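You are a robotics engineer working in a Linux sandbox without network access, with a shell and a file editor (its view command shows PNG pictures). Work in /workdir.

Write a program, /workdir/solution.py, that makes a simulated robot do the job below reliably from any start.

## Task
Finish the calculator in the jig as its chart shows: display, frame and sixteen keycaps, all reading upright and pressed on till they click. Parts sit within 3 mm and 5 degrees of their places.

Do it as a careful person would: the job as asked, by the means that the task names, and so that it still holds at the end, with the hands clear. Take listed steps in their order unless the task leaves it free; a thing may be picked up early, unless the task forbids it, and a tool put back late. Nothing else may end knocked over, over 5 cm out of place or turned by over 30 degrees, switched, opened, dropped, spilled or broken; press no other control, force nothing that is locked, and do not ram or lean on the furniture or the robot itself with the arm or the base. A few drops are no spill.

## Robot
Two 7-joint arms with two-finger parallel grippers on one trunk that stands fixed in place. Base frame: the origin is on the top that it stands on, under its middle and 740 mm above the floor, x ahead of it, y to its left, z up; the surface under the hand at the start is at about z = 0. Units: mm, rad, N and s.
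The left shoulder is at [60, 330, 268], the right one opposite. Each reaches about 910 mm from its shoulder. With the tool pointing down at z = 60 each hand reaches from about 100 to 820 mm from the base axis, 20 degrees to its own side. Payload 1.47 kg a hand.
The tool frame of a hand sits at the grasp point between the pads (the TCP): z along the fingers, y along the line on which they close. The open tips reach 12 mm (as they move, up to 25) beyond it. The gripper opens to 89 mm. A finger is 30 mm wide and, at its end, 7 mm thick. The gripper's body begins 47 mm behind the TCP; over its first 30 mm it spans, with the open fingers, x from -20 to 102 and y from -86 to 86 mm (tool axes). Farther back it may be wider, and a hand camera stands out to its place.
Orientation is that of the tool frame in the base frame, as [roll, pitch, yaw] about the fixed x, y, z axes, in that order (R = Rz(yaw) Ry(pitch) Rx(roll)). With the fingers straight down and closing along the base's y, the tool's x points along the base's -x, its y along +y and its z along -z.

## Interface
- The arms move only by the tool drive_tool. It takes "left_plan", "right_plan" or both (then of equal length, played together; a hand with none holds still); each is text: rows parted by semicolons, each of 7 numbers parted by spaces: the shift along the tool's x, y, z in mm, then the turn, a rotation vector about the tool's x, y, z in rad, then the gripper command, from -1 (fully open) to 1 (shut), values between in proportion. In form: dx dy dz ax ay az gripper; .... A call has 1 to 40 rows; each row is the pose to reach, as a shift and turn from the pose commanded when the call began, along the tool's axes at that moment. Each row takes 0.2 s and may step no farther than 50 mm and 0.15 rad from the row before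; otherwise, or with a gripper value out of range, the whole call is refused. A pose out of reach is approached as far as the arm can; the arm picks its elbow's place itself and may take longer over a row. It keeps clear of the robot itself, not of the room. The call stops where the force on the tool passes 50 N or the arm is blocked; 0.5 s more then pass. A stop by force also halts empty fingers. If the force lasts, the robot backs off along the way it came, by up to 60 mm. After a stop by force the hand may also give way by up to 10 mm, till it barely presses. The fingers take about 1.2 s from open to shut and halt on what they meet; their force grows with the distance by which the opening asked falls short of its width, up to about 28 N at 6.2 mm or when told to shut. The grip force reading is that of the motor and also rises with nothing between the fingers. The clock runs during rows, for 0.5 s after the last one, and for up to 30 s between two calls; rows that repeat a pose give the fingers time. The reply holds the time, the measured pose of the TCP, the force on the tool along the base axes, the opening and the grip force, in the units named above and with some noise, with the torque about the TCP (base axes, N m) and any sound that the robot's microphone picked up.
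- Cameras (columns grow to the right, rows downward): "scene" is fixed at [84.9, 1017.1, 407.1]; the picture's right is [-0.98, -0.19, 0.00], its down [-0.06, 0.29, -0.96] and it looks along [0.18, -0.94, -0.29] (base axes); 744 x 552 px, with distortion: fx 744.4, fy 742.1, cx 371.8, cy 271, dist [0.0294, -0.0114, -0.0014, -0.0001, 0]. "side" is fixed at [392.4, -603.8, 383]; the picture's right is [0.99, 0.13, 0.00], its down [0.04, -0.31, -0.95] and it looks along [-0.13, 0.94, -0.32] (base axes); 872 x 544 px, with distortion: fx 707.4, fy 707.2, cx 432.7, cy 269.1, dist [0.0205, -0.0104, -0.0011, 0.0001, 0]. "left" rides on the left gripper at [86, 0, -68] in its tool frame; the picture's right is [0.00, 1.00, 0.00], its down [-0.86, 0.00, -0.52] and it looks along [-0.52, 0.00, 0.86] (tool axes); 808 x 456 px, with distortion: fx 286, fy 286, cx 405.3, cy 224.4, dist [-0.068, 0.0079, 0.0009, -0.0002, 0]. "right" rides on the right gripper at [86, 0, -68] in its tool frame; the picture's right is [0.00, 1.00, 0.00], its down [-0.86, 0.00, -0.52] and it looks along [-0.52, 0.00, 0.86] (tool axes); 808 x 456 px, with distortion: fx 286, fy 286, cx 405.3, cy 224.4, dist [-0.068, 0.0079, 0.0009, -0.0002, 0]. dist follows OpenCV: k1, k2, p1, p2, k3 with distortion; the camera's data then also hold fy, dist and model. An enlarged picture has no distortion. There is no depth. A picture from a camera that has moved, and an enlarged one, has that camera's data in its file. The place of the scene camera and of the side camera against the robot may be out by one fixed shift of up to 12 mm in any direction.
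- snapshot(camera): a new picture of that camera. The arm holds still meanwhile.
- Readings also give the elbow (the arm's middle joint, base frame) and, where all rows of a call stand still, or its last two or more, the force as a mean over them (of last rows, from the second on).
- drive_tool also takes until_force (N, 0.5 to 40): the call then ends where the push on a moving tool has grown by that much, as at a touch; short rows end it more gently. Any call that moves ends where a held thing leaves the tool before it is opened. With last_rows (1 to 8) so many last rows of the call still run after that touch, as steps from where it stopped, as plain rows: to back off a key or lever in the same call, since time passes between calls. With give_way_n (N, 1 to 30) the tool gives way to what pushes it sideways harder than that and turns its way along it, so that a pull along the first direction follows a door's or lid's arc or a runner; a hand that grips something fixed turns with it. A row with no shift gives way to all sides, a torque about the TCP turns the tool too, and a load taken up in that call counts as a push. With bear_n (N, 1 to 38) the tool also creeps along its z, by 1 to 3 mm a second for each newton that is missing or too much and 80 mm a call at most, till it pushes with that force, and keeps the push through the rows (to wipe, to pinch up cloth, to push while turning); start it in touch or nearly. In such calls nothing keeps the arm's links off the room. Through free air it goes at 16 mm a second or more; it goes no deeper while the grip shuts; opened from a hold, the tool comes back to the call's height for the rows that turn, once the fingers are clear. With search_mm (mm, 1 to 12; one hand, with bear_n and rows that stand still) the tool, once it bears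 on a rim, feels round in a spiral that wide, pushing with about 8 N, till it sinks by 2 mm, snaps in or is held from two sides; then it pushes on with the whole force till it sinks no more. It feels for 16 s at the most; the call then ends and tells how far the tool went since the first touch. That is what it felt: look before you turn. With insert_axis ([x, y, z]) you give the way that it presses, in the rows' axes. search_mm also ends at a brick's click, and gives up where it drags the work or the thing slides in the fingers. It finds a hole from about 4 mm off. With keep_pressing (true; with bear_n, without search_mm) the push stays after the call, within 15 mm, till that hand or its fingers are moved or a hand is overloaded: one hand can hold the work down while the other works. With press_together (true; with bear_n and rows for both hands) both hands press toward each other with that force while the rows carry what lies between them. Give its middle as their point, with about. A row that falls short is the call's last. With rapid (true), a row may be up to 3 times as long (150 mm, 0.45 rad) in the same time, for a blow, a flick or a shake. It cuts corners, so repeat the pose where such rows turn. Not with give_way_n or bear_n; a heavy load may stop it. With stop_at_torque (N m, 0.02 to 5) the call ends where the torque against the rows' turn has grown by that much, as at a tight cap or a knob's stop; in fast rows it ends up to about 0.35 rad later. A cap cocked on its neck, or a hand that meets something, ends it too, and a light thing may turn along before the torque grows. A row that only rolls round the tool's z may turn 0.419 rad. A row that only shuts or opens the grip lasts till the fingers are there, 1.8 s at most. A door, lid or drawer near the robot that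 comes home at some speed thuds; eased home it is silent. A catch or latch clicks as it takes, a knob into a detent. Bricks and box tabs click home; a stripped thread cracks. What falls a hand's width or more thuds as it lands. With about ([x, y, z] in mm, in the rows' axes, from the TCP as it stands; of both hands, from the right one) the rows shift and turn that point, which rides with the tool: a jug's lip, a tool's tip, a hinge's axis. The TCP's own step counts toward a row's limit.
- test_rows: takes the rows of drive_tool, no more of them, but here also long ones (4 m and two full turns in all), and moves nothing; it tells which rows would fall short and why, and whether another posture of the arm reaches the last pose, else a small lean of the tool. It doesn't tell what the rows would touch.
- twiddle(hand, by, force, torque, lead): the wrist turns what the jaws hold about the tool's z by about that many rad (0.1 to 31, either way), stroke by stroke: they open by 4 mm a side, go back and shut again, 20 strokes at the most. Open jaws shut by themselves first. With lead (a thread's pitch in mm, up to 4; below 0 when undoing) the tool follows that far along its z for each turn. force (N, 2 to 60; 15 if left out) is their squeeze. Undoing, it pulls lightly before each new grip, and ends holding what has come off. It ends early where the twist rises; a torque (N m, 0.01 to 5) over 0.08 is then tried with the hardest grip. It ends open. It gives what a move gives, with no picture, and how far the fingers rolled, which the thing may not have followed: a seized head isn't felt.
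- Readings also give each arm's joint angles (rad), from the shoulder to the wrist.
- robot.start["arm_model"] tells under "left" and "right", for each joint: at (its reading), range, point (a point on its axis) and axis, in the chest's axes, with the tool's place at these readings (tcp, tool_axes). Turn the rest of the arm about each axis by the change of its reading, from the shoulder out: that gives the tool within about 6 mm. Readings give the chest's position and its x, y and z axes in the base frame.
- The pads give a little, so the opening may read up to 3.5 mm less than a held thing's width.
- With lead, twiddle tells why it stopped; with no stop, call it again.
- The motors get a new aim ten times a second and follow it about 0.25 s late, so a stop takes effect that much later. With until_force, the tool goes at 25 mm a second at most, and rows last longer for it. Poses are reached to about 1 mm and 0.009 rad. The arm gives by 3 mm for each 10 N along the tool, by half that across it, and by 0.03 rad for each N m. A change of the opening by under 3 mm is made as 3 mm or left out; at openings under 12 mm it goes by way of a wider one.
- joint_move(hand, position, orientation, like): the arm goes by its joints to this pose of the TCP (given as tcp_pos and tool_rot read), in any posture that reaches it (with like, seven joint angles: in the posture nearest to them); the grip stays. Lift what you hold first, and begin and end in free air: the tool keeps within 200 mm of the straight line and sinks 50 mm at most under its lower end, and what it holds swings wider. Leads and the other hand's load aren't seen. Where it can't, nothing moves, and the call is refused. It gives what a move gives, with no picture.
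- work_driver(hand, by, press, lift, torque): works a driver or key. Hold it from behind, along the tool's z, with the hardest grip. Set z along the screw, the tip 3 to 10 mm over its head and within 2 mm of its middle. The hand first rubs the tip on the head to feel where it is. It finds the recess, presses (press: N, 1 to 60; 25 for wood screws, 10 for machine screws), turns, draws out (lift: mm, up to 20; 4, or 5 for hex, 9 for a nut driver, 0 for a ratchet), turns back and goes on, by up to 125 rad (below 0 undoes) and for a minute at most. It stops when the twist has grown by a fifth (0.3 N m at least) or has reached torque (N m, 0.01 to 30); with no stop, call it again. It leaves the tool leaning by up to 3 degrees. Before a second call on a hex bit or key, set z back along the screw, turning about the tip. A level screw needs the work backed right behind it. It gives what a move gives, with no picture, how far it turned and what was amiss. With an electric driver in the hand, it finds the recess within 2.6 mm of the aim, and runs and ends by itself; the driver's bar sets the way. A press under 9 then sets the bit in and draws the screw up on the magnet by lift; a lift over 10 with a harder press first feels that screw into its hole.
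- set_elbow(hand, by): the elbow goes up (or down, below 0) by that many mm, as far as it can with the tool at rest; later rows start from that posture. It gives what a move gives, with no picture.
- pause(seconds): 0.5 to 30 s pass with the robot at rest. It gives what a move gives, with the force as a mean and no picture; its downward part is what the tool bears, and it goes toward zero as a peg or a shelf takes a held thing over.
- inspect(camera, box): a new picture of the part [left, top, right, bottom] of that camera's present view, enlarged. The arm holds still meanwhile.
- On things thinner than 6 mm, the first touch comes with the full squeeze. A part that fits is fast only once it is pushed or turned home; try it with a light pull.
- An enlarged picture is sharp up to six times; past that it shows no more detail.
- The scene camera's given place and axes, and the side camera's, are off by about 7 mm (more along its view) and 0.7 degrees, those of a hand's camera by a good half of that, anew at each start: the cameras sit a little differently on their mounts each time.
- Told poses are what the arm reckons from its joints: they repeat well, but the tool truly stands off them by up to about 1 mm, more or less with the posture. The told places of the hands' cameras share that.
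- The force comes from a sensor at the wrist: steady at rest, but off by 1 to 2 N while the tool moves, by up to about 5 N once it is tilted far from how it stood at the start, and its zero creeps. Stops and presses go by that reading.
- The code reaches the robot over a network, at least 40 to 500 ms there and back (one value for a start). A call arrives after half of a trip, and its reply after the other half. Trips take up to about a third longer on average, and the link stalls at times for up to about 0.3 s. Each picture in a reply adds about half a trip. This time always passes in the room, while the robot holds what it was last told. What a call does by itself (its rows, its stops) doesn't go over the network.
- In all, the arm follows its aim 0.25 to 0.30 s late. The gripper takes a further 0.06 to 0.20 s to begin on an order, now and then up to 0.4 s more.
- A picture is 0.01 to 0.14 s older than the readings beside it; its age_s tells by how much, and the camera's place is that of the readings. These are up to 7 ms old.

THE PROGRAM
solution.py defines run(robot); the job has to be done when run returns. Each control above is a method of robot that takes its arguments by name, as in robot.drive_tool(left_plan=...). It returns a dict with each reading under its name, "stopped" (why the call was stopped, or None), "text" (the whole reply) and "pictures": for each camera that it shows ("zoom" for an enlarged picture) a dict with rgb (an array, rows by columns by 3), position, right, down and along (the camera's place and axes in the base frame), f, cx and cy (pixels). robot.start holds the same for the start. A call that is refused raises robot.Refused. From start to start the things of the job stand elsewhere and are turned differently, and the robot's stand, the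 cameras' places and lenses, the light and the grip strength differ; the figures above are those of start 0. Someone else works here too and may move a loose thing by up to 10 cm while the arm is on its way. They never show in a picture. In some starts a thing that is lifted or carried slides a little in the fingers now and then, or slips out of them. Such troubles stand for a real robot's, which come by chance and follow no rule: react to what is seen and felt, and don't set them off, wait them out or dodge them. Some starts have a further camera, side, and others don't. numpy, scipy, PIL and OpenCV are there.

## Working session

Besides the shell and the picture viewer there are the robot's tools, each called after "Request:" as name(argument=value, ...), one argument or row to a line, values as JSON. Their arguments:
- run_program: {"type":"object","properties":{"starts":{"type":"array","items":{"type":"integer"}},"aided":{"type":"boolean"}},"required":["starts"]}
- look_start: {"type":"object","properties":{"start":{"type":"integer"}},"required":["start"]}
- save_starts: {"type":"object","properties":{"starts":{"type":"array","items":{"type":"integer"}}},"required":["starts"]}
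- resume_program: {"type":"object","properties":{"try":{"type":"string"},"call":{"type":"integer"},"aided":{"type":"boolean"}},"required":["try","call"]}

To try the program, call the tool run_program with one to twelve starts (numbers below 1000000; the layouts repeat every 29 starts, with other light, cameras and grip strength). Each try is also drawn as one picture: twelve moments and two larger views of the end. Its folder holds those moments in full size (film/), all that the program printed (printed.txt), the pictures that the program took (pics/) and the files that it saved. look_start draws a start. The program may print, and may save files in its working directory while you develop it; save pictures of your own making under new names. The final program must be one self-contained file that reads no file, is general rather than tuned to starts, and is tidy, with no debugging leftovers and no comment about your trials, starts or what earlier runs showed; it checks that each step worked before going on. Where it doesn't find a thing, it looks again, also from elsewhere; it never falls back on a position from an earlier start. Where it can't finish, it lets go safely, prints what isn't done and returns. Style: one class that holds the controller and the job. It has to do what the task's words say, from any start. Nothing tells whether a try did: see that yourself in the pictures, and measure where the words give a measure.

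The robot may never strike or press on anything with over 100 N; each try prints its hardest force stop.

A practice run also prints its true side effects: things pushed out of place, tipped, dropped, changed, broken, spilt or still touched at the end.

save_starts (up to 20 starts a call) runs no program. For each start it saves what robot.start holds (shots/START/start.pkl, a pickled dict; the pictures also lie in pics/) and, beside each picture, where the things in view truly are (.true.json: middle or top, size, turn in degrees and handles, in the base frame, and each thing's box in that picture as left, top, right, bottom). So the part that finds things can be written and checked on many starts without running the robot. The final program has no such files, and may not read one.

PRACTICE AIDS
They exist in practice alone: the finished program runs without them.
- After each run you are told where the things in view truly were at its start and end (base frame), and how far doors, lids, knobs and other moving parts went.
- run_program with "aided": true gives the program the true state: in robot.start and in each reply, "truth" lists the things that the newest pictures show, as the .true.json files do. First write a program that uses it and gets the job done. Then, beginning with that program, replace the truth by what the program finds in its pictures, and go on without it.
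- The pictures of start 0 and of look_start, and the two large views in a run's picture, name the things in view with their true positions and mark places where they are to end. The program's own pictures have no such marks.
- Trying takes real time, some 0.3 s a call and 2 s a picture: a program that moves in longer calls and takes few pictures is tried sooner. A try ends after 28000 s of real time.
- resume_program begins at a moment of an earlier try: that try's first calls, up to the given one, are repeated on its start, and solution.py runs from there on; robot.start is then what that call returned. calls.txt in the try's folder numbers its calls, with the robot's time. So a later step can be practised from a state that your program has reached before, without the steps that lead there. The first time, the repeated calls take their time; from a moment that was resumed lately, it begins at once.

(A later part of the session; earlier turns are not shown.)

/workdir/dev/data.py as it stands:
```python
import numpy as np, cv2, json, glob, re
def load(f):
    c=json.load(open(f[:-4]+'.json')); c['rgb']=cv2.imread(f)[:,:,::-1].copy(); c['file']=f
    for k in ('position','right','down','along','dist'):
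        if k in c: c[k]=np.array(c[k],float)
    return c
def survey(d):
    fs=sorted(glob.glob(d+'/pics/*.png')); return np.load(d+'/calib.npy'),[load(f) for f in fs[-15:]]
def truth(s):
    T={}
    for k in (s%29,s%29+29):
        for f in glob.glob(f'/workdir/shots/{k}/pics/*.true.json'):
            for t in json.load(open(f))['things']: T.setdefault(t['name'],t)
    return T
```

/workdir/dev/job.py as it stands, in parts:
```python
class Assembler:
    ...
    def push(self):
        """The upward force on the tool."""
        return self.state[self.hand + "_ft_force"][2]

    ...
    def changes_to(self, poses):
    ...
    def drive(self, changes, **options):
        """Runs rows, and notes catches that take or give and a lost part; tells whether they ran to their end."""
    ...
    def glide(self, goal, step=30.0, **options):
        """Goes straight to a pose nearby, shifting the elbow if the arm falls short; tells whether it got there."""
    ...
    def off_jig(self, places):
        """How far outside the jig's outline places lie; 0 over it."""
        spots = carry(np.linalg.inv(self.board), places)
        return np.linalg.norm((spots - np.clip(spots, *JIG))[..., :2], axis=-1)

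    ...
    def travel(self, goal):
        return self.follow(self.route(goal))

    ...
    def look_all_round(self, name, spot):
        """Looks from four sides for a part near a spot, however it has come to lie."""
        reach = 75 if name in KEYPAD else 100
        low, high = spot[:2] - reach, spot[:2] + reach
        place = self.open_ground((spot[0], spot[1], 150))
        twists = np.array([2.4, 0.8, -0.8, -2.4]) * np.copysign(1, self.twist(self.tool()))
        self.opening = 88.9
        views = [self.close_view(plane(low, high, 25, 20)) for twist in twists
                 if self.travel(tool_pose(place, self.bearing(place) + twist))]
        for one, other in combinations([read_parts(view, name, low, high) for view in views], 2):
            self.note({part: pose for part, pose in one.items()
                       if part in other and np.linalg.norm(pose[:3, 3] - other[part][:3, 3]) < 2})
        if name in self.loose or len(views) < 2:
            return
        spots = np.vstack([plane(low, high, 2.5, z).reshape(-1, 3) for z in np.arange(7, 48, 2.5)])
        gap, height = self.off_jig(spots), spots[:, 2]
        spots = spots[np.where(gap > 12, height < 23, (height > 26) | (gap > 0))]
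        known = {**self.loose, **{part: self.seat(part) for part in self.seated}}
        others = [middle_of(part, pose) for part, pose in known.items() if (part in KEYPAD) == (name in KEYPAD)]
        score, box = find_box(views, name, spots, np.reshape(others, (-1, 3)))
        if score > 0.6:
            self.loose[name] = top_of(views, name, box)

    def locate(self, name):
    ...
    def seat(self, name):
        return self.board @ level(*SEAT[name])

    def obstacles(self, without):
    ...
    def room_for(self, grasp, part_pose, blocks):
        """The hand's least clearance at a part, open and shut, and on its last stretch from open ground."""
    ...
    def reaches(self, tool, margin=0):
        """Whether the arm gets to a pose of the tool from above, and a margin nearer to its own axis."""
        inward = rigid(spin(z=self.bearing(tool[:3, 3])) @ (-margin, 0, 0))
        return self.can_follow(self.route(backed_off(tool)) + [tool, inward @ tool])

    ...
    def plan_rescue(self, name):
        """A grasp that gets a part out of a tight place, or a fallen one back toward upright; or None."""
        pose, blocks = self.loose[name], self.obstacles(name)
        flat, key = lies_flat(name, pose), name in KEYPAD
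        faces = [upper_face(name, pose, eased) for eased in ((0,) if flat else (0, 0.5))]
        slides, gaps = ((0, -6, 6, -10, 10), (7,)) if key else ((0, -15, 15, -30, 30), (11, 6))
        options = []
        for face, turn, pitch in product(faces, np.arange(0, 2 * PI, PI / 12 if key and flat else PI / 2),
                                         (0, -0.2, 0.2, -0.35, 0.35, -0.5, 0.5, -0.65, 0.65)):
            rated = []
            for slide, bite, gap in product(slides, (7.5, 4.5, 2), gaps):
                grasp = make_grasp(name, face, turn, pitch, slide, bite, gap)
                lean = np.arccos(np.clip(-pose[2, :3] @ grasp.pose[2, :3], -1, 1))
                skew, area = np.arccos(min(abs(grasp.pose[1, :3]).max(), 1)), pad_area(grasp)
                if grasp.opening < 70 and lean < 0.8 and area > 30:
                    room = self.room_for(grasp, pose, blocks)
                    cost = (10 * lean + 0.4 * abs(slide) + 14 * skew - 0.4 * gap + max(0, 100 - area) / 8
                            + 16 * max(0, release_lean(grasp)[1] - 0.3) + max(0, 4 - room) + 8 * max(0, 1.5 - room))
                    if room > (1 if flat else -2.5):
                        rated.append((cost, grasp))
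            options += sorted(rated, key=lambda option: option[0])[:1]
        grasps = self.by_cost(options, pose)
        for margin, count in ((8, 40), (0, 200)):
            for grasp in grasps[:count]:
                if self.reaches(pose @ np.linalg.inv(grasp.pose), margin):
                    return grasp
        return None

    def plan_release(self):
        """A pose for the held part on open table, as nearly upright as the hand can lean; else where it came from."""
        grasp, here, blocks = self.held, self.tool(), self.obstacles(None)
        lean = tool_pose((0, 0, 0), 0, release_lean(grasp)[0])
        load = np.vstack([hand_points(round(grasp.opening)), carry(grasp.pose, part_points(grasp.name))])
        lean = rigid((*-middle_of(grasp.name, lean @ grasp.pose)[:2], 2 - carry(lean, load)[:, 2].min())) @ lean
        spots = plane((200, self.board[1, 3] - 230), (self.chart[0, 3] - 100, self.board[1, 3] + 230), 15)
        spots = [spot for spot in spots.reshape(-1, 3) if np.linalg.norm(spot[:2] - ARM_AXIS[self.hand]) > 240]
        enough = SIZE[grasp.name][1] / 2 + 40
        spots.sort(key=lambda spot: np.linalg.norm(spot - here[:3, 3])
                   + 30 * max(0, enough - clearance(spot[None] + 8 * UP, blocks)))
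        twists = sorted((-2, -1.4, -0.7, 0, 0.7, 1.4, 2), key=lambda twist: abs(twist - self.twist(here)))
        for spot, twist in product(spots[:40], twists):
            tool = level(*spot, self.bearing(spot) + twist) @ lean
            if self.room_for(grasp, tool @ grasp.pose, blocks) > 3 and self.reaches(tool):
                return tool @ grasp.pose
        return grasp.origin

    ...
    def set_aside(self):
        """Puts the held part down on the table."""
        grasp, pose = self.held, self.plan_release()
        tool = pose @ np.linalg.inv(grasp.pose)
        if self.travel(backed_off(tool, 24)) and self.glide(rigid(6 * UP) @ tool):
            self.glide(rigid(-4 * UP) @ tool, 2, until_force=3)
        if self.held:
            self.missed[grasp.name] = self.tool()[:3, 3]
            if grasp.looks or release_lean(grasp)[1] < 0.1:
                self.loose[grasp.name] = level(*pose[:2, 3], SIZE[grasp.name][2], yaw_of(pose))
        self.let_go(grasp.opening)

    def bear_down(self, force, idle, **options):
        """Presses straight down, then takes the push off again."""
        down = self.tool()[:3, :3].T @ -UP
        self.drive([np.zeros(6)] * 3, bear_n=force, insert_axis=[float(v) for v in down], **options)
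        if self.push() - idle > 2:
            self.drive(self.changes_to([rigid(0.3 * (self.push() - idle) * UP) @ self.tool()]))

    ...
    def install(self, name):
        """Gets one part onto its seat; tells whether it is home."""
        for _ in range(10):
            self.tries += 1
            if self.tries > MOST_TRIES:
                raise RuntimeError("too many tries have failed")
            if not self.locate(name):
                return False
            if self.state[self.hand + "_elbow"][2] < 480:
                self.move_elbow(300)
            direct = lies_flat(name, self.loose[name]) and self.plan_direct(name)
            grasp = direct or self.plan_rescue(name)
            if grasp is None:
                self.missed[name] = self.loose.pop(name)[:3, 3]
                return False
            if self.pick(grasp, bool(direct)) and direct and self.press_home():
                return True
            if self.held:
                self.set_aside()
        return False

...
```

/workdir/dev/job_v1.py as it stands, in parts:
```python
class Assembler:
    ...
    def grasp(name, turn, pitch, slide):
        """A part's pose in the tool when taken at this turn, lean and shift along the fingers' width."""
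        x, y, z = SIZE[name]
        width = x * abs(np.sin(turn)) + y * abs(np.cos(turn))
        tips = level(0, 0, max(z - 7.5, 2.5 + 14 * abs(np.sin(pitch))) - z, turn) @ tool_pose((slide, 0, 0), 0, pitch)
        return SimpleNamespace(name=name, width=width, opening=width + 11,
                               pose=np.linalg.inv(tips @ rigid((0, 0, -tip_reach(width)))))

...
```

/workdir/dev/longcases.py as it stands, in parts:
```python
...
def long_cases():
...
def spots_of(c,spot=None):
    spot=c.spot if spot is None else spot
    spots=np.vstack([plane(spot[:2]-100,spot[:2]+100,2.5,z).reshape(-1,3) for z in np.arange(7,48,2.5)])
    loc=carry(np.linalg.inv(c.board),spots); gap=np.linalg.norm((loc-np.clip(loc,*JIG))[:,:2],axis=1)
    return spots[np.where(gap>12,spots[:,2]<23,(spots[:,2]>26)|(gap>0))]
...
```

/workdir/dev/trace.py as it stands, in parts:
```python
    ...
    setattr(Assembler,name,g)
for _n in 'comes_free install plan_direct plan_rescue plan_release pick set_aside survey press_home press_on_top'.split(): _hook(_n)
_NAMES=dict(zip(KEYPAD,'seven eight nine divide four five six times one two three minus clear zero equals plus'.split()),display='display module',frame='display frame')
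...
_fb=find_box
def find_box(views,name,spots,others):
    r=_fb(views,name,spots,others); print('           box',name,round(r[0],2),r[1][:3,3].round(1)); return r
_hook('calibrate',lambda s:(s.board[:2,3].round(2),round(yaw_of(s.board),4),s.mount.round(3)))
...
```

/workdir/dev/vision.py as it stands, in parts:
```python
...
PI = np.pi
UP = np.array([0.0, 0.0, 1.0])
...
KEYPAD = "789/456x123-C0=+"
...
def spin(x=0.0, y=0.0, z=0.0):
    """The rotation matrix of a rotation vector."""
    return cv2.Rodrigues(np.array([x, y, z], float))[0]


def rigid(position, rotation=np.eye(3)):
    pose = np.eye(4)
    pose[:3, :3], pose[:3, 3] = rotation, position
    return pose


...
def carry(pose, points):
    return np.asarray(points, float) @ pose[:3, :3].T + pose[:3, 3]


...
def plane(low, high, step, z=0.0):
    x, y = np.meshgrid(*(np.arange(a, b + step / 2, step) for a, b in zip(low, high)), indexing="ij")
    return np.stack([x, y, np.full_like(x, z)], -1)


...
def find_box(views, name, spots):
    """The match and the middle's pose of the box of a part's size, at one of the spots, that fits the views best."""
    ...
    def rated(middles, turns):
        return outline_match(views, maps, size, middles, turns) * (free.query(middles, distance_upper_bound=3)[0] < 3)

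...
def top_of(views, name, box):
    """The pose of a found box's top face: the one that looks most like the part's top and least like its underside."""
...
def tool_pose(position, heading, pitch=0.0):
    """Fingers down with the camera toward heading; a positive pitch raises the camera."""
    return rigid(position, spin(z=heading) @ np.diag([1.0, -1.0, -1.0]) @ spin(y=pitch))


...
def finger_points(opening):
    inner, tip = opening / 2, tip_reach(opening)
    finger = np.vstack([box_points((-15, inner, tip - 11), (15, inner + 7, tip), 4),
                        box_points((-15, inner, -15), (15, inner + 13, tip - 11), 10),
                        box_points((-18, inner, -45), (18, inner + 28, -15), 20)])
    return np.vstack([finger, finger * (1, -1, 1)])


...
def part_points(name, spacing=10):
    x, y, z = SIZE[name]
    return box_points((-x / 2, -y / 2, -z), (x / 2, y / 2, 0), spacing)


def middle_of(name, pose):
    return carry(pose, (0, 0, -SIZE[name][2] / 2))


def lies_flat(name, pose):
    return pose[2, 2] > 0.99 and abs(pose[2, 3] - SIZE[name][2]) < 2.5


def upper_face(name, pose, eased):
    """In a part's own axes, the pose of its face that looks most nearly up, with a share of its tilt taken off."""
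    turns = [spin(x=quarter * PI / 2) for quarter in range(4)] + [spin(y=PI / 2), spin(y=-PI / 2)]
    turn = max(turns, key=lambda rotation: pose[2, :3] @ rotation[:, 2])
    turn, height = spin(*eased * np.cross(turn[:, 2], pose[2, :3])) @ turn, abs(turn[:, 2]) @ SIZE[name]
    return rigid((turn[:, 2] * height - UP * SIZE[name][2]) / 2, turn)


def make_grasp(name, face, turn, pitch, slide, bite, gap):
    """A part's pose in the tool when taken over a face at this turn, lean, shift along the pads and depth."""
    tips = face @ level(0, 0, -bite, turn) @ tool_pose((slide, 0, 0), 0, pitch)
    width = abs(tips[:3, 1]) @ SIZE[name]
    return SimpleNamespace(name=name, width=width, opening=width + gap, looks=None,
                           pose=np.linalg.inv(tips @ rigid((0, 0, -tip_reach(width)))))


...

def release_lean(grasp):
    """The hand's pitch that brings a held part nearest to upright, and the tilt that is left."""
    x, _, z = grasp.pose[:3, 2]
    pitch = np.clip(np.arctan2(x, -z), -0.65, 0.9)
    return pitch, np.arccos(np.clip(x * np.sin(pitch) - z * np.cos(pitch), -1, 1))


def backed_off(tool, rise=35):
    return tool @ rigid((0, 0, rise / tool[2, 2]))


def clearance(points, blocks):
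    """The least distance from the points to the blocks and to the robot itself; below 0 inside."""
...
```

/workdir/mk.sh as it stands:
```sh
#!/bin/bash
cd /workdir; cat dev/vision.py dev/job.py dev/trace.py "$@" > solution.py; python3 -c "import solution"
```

```bash
cd /workdir && python3 - <<'E'
p='dev/vision.py'; s=open(p).read()
def rep(a,b):
    global s
    assert s.count(a)==1,a
    s=s.replace(a,b)
rep("(free.query(middles, distance_upper_bound=3)[0] < 3)","np.isfinite(free.query(middles, distance_upper_bound=3.5)[0])")
rep('''def release_lean(grasp):
    """The hand's pitch that brings a held part nearest to upright, and the tilt that is left."""
    x, _, z = grasp.pose[:3, 2]
    pitch = np.clip(np.arctan2(x, -z), -0.65, 0.9)
    return pitch, np.arccos(np.clip(x * np.sin(pitch) - z * np.cos(pitch), -1, 1))
''','''def release_lean(grasp):
    """The hand's lean that brings a held part nearest to upright, and the tilt that is left."""
    x, y, z = top = grasp.pose[:3, 2]
    if abs(y) > 0.8:
        lean = tool_pose((0, 0, 0), 0) @ rigid((0, 0, 0), spin(x=-0.5 * np.sign(y)))
    else:
        lean = tool_pose((0, 0, 0), 0, np.clip(np.arctan2(x, -z), -0.65, 0.9 if grasp.name in KEYPAD else 1.2))
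    return lean, np.arccos(np.clip(lean[2, :3] @ top, -1, 1))
''')
open(p,'w').write(s)

p='dev/job.py'; s=open(p).read()
rep('''        if name in self.loose or len(views) < 2:
            return
        spots = np.vstack([plane(low, high, 2.5, z).reshape(-1, 3) for z in np.arange(7, 48, 2.5)])
        gap, height = self.off_jig(spots), spots[:, 2]
        spots = spots[np.where(gap > 12, height < 23, (height > 26) | (gap > 0))]
        known = {**self.loose, **{part: self.seat(part) for part in self.seated}}
        others = [middle_of(part, pose) for part, pose in known.items() if (part in KEYPAD) == (name in KEYPAD)]
        score, box = find_box(views, name, spots, np.reshape(others, (-1, 3)))
        if score > 0.6:
            self.loose[name] = top_of(views, name, box)
''','''        if len(views) > 1 and not (name in KEYPAD and name in self.loose):
            score, box = find_box(views, name, self.resting_places(name, low, high))
            pose = top_of(views, name, box)
            if score > 0.6 and not (name in self.loose and lies_flat(name, pose)):
                self.loose[name] = pose

    def resting_places(self, name, low, high):
        """Where within a rectangle a part's middle may lie: on the table or the jig, apart from like parts."""
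        spots = np.vstack([plane(low, high, 2.5, z).reshape(-1, 3) for z in np.arange(7, 48, 2.5)])
        gap, height = self.off_jig(spots), spots[:, 2]
        spots = spots[np.where(gap > 12, height < 23, (height > 26) | (gap > 0))]
        for part, pose in (self.loose | {part: self.seat(part) for part in self.seated}).items():
            if part != name and (part in KEYPAD) == (name in KEYPAD):
                spots = spots[np.linalg.norm(spots - middle_of(part, pose), axis=1) > 14]
        return spots
''')
rep('''        slides, gaps = ((0, -6, 6, -10, 10), (7,)) if key else ((0, -15, 15, -30, 30), (11, 6))
''','''        slides, gaps = ((0, -6, 6, -10, 10), (7,)) if key else ((0, -15, 15, -30, 30), (11, 6))
        bites = (7.5, 4.5, 2) if key else (7.5, 4.5, 2, 0.5)
''')
rep("product(slides, (7.5, 4.5, 2), gaps)","product(slides, bites, gaps)")
rep('''        lean = tool_pose((0, 0, 0), 0, release_lean(grasp)[0])
''','''        lean = release_lean(grasp)[0]
''')
rep('''            if grasp.looks or release_lean(grasp)[1] < 0.1:
''','''            if grasp.name in KEYPAD and (grasp.looks or release_lean(grasp)[1] < 0.1):
''')
rep('''    def plan_release(self):
''','''    def plan_shove(self, name):
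        """A pose with the shut fingertips on a part beside the jig, and a shift toward open table; or None."""
        pose, blocks = self.loose[name], self.obstacles(name)
        if self.off_jig(pose[:3, 3]) == 0:
            return None
        points, face = carry(pose, part_points(name)), upper_face(name, pose, 0)
        shift = max((spin(z=yaw) @ (30, 0, 0) for yaw in np.arange(0, 2 * PI, PI / 8)), key=lambda tried: (
            min(25, clearance(points + tried, blocks[:5])) + 0.3 * clearance(points + tried, blocks)))
        for pitch, quarter in product((0, -0.35, 0.35, -0.65, 0.65), (1, 3, 0, 2)):
            tips = make_grasp(name, face, quarter * PI / 2, pitch, -15 * np.sign(pitch), -15 * abs(np.sin(pitch)), 0)
            tips.width = tips.opening = 0
            tool = pose @ np.linalg.inv(tips.pose)
            if self.room_for(tips, pose, blocks) > 0 and self.reaches(tool):
                return tool, shift
        return None

    def plan_release(self):
''')
rep('''    def bear_down(self, force, idle, **options):
        """Presses straight down, then takes the push off again."""
        down = self.tool()[:3, :3].T @ -UP
        self.drive([np.zeros(6)] * 3, bear_n=force, insert_axis=[float(v) for v in down], **options)
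''','''    def shove(self, name):
        """Slides a part that no grasp suits toward open table; tells whether there was a way to try it."""
        plan = self.plan_shove(name)
        self.missed[name] = self.loose.pop(name)[:3, 3]
        if plan:
            tool, shift = plan
            self.opening = 0
            if self.travel(backed_off(tool)) and self.glide(backed_off(tool, 5), 10):
                self.bear_down(6, self.push(), np.linspace(0 * shift, shift, 9)[1:])
            self.glide(backed_off(self.tool(), 30), 12)
        return bool(plan)

    def bear_down(self, force, idle, shifts=(), **options):
        """Presses straight down, keeps the push through any shifts sideways, then takes it off again."""
        down = self.tool()[:3, :3].T @ -UP
        rows = [np.zeros(6)] * 3 + self.changes_to([rigid(shift) @ self.tool() for shift in shifts])
        self.drive(rows, bear_n=force, insert_axis=[float(v) for v in down], **options)
''')
rep('''            if grasp is None:
                self.missed[name] = self.loose.pop(name)[:3, 3]
                return False
            if self.pick''','''            if grasp is None:
                if not self.shove(name):
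                    return False
            elif self.pick''')
open(p,'w').write(s)
p='dev/trace.py'; s=open(p).read()
rep("def find_box(views,name,spots,others):\n    r=_fb(views,name,spots,others)","def find_box(views,name,spots):\n    r=_fb(views,name,spots)")
rep("'comes_free install","'shove plan_shove comes_free install")
open(p,'w').write(s)
E
./mk.sh; python3 - <<'E'
import sys; sys.path.insert(0,'/workdir/dev')
from vision import *
from types import SimpleNamespace as S
for y in (1,-1):
    g=S(name='display',pose=rigid((0,0,0),spin(x=-y*PI/2))); print(g.pose[:3,2].round(), release_lean(g)[1])
for p in (0.65,-0.65):
    g=make_grasp('7',np.eye(4),0,p,-15*np.sign(p),-15*abs(np.sin(p)),0); pts=carry(np.linalg.inv(g.pose),finger_points(0)); print(pts[pts[:,2].argmin()].round(1))
E
cat > dev/t_false2.py <<'E'
from longcases import *
from multiprocessing import Pool
np.set_printoptions(suppress=True,precision=0)
C=long_cases()
def one(i):
    c=C[i]; name='frame' if c.name=='display' else 'display'; sp=spots_of(c)
    sp=sp[np.linalg.norm(sp-c.true['centre'],axis=1)>14]
    s,p=find_box(c.views,name,sp)
    return '%d %s %.2f %s|'%(i,name[0],s,carry(np.linalg.inv(c.board),p[:3,3]))
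cv2.setNumThreads(0)
print(*Pool(2).map(one,range(8,27)))
E
cd dev; OMP_NUM_THREADS=1 OPENBLAS_NUM_THREADS=1 python3 t_false2.py
```

```text
[0. 1. 0.] 1.0707963267948966
[ 0. -1.  0.] 1.0707963267948966
[-27.4   0.    0.6]
[27.4  0.   0.6]
8 d 0.64 [  27. -140.   19.]| 9 f 0.54 [56. 74. 24.]| 10 d 0.61 [  57. -102.   12.]| 11 f 0.62 [12. 77. 30.]| 12 f 0.58 [58. 79. 28.]| 13 f 0.57 [55. 76. 28.]| 14 d 0.59 [ 48. -82.  17.]| 15 f 0.56 [50. 72. 25.]| 16 d 0.66 [   8. -173.    8.]| 17 f 0.56 [17. 73. 24.]| 18 f 0.54 [20. 73. 24.]| 19 f 0.56 [53. 81. 25.]| 20 d 0.67 [  71. -136.   10.]| 21 f 0.51 [-45.   8.  24.]| 22 d 0.63 [  87. -110.    7.]| 23 d 0.69 [ 82. -99.   6.]| 24 f 0.49 [-0. 44. 24.]| 25 f 0.53 [137.  14.  24.]| 26 f 0.56 [139.  10.  36.]|
```

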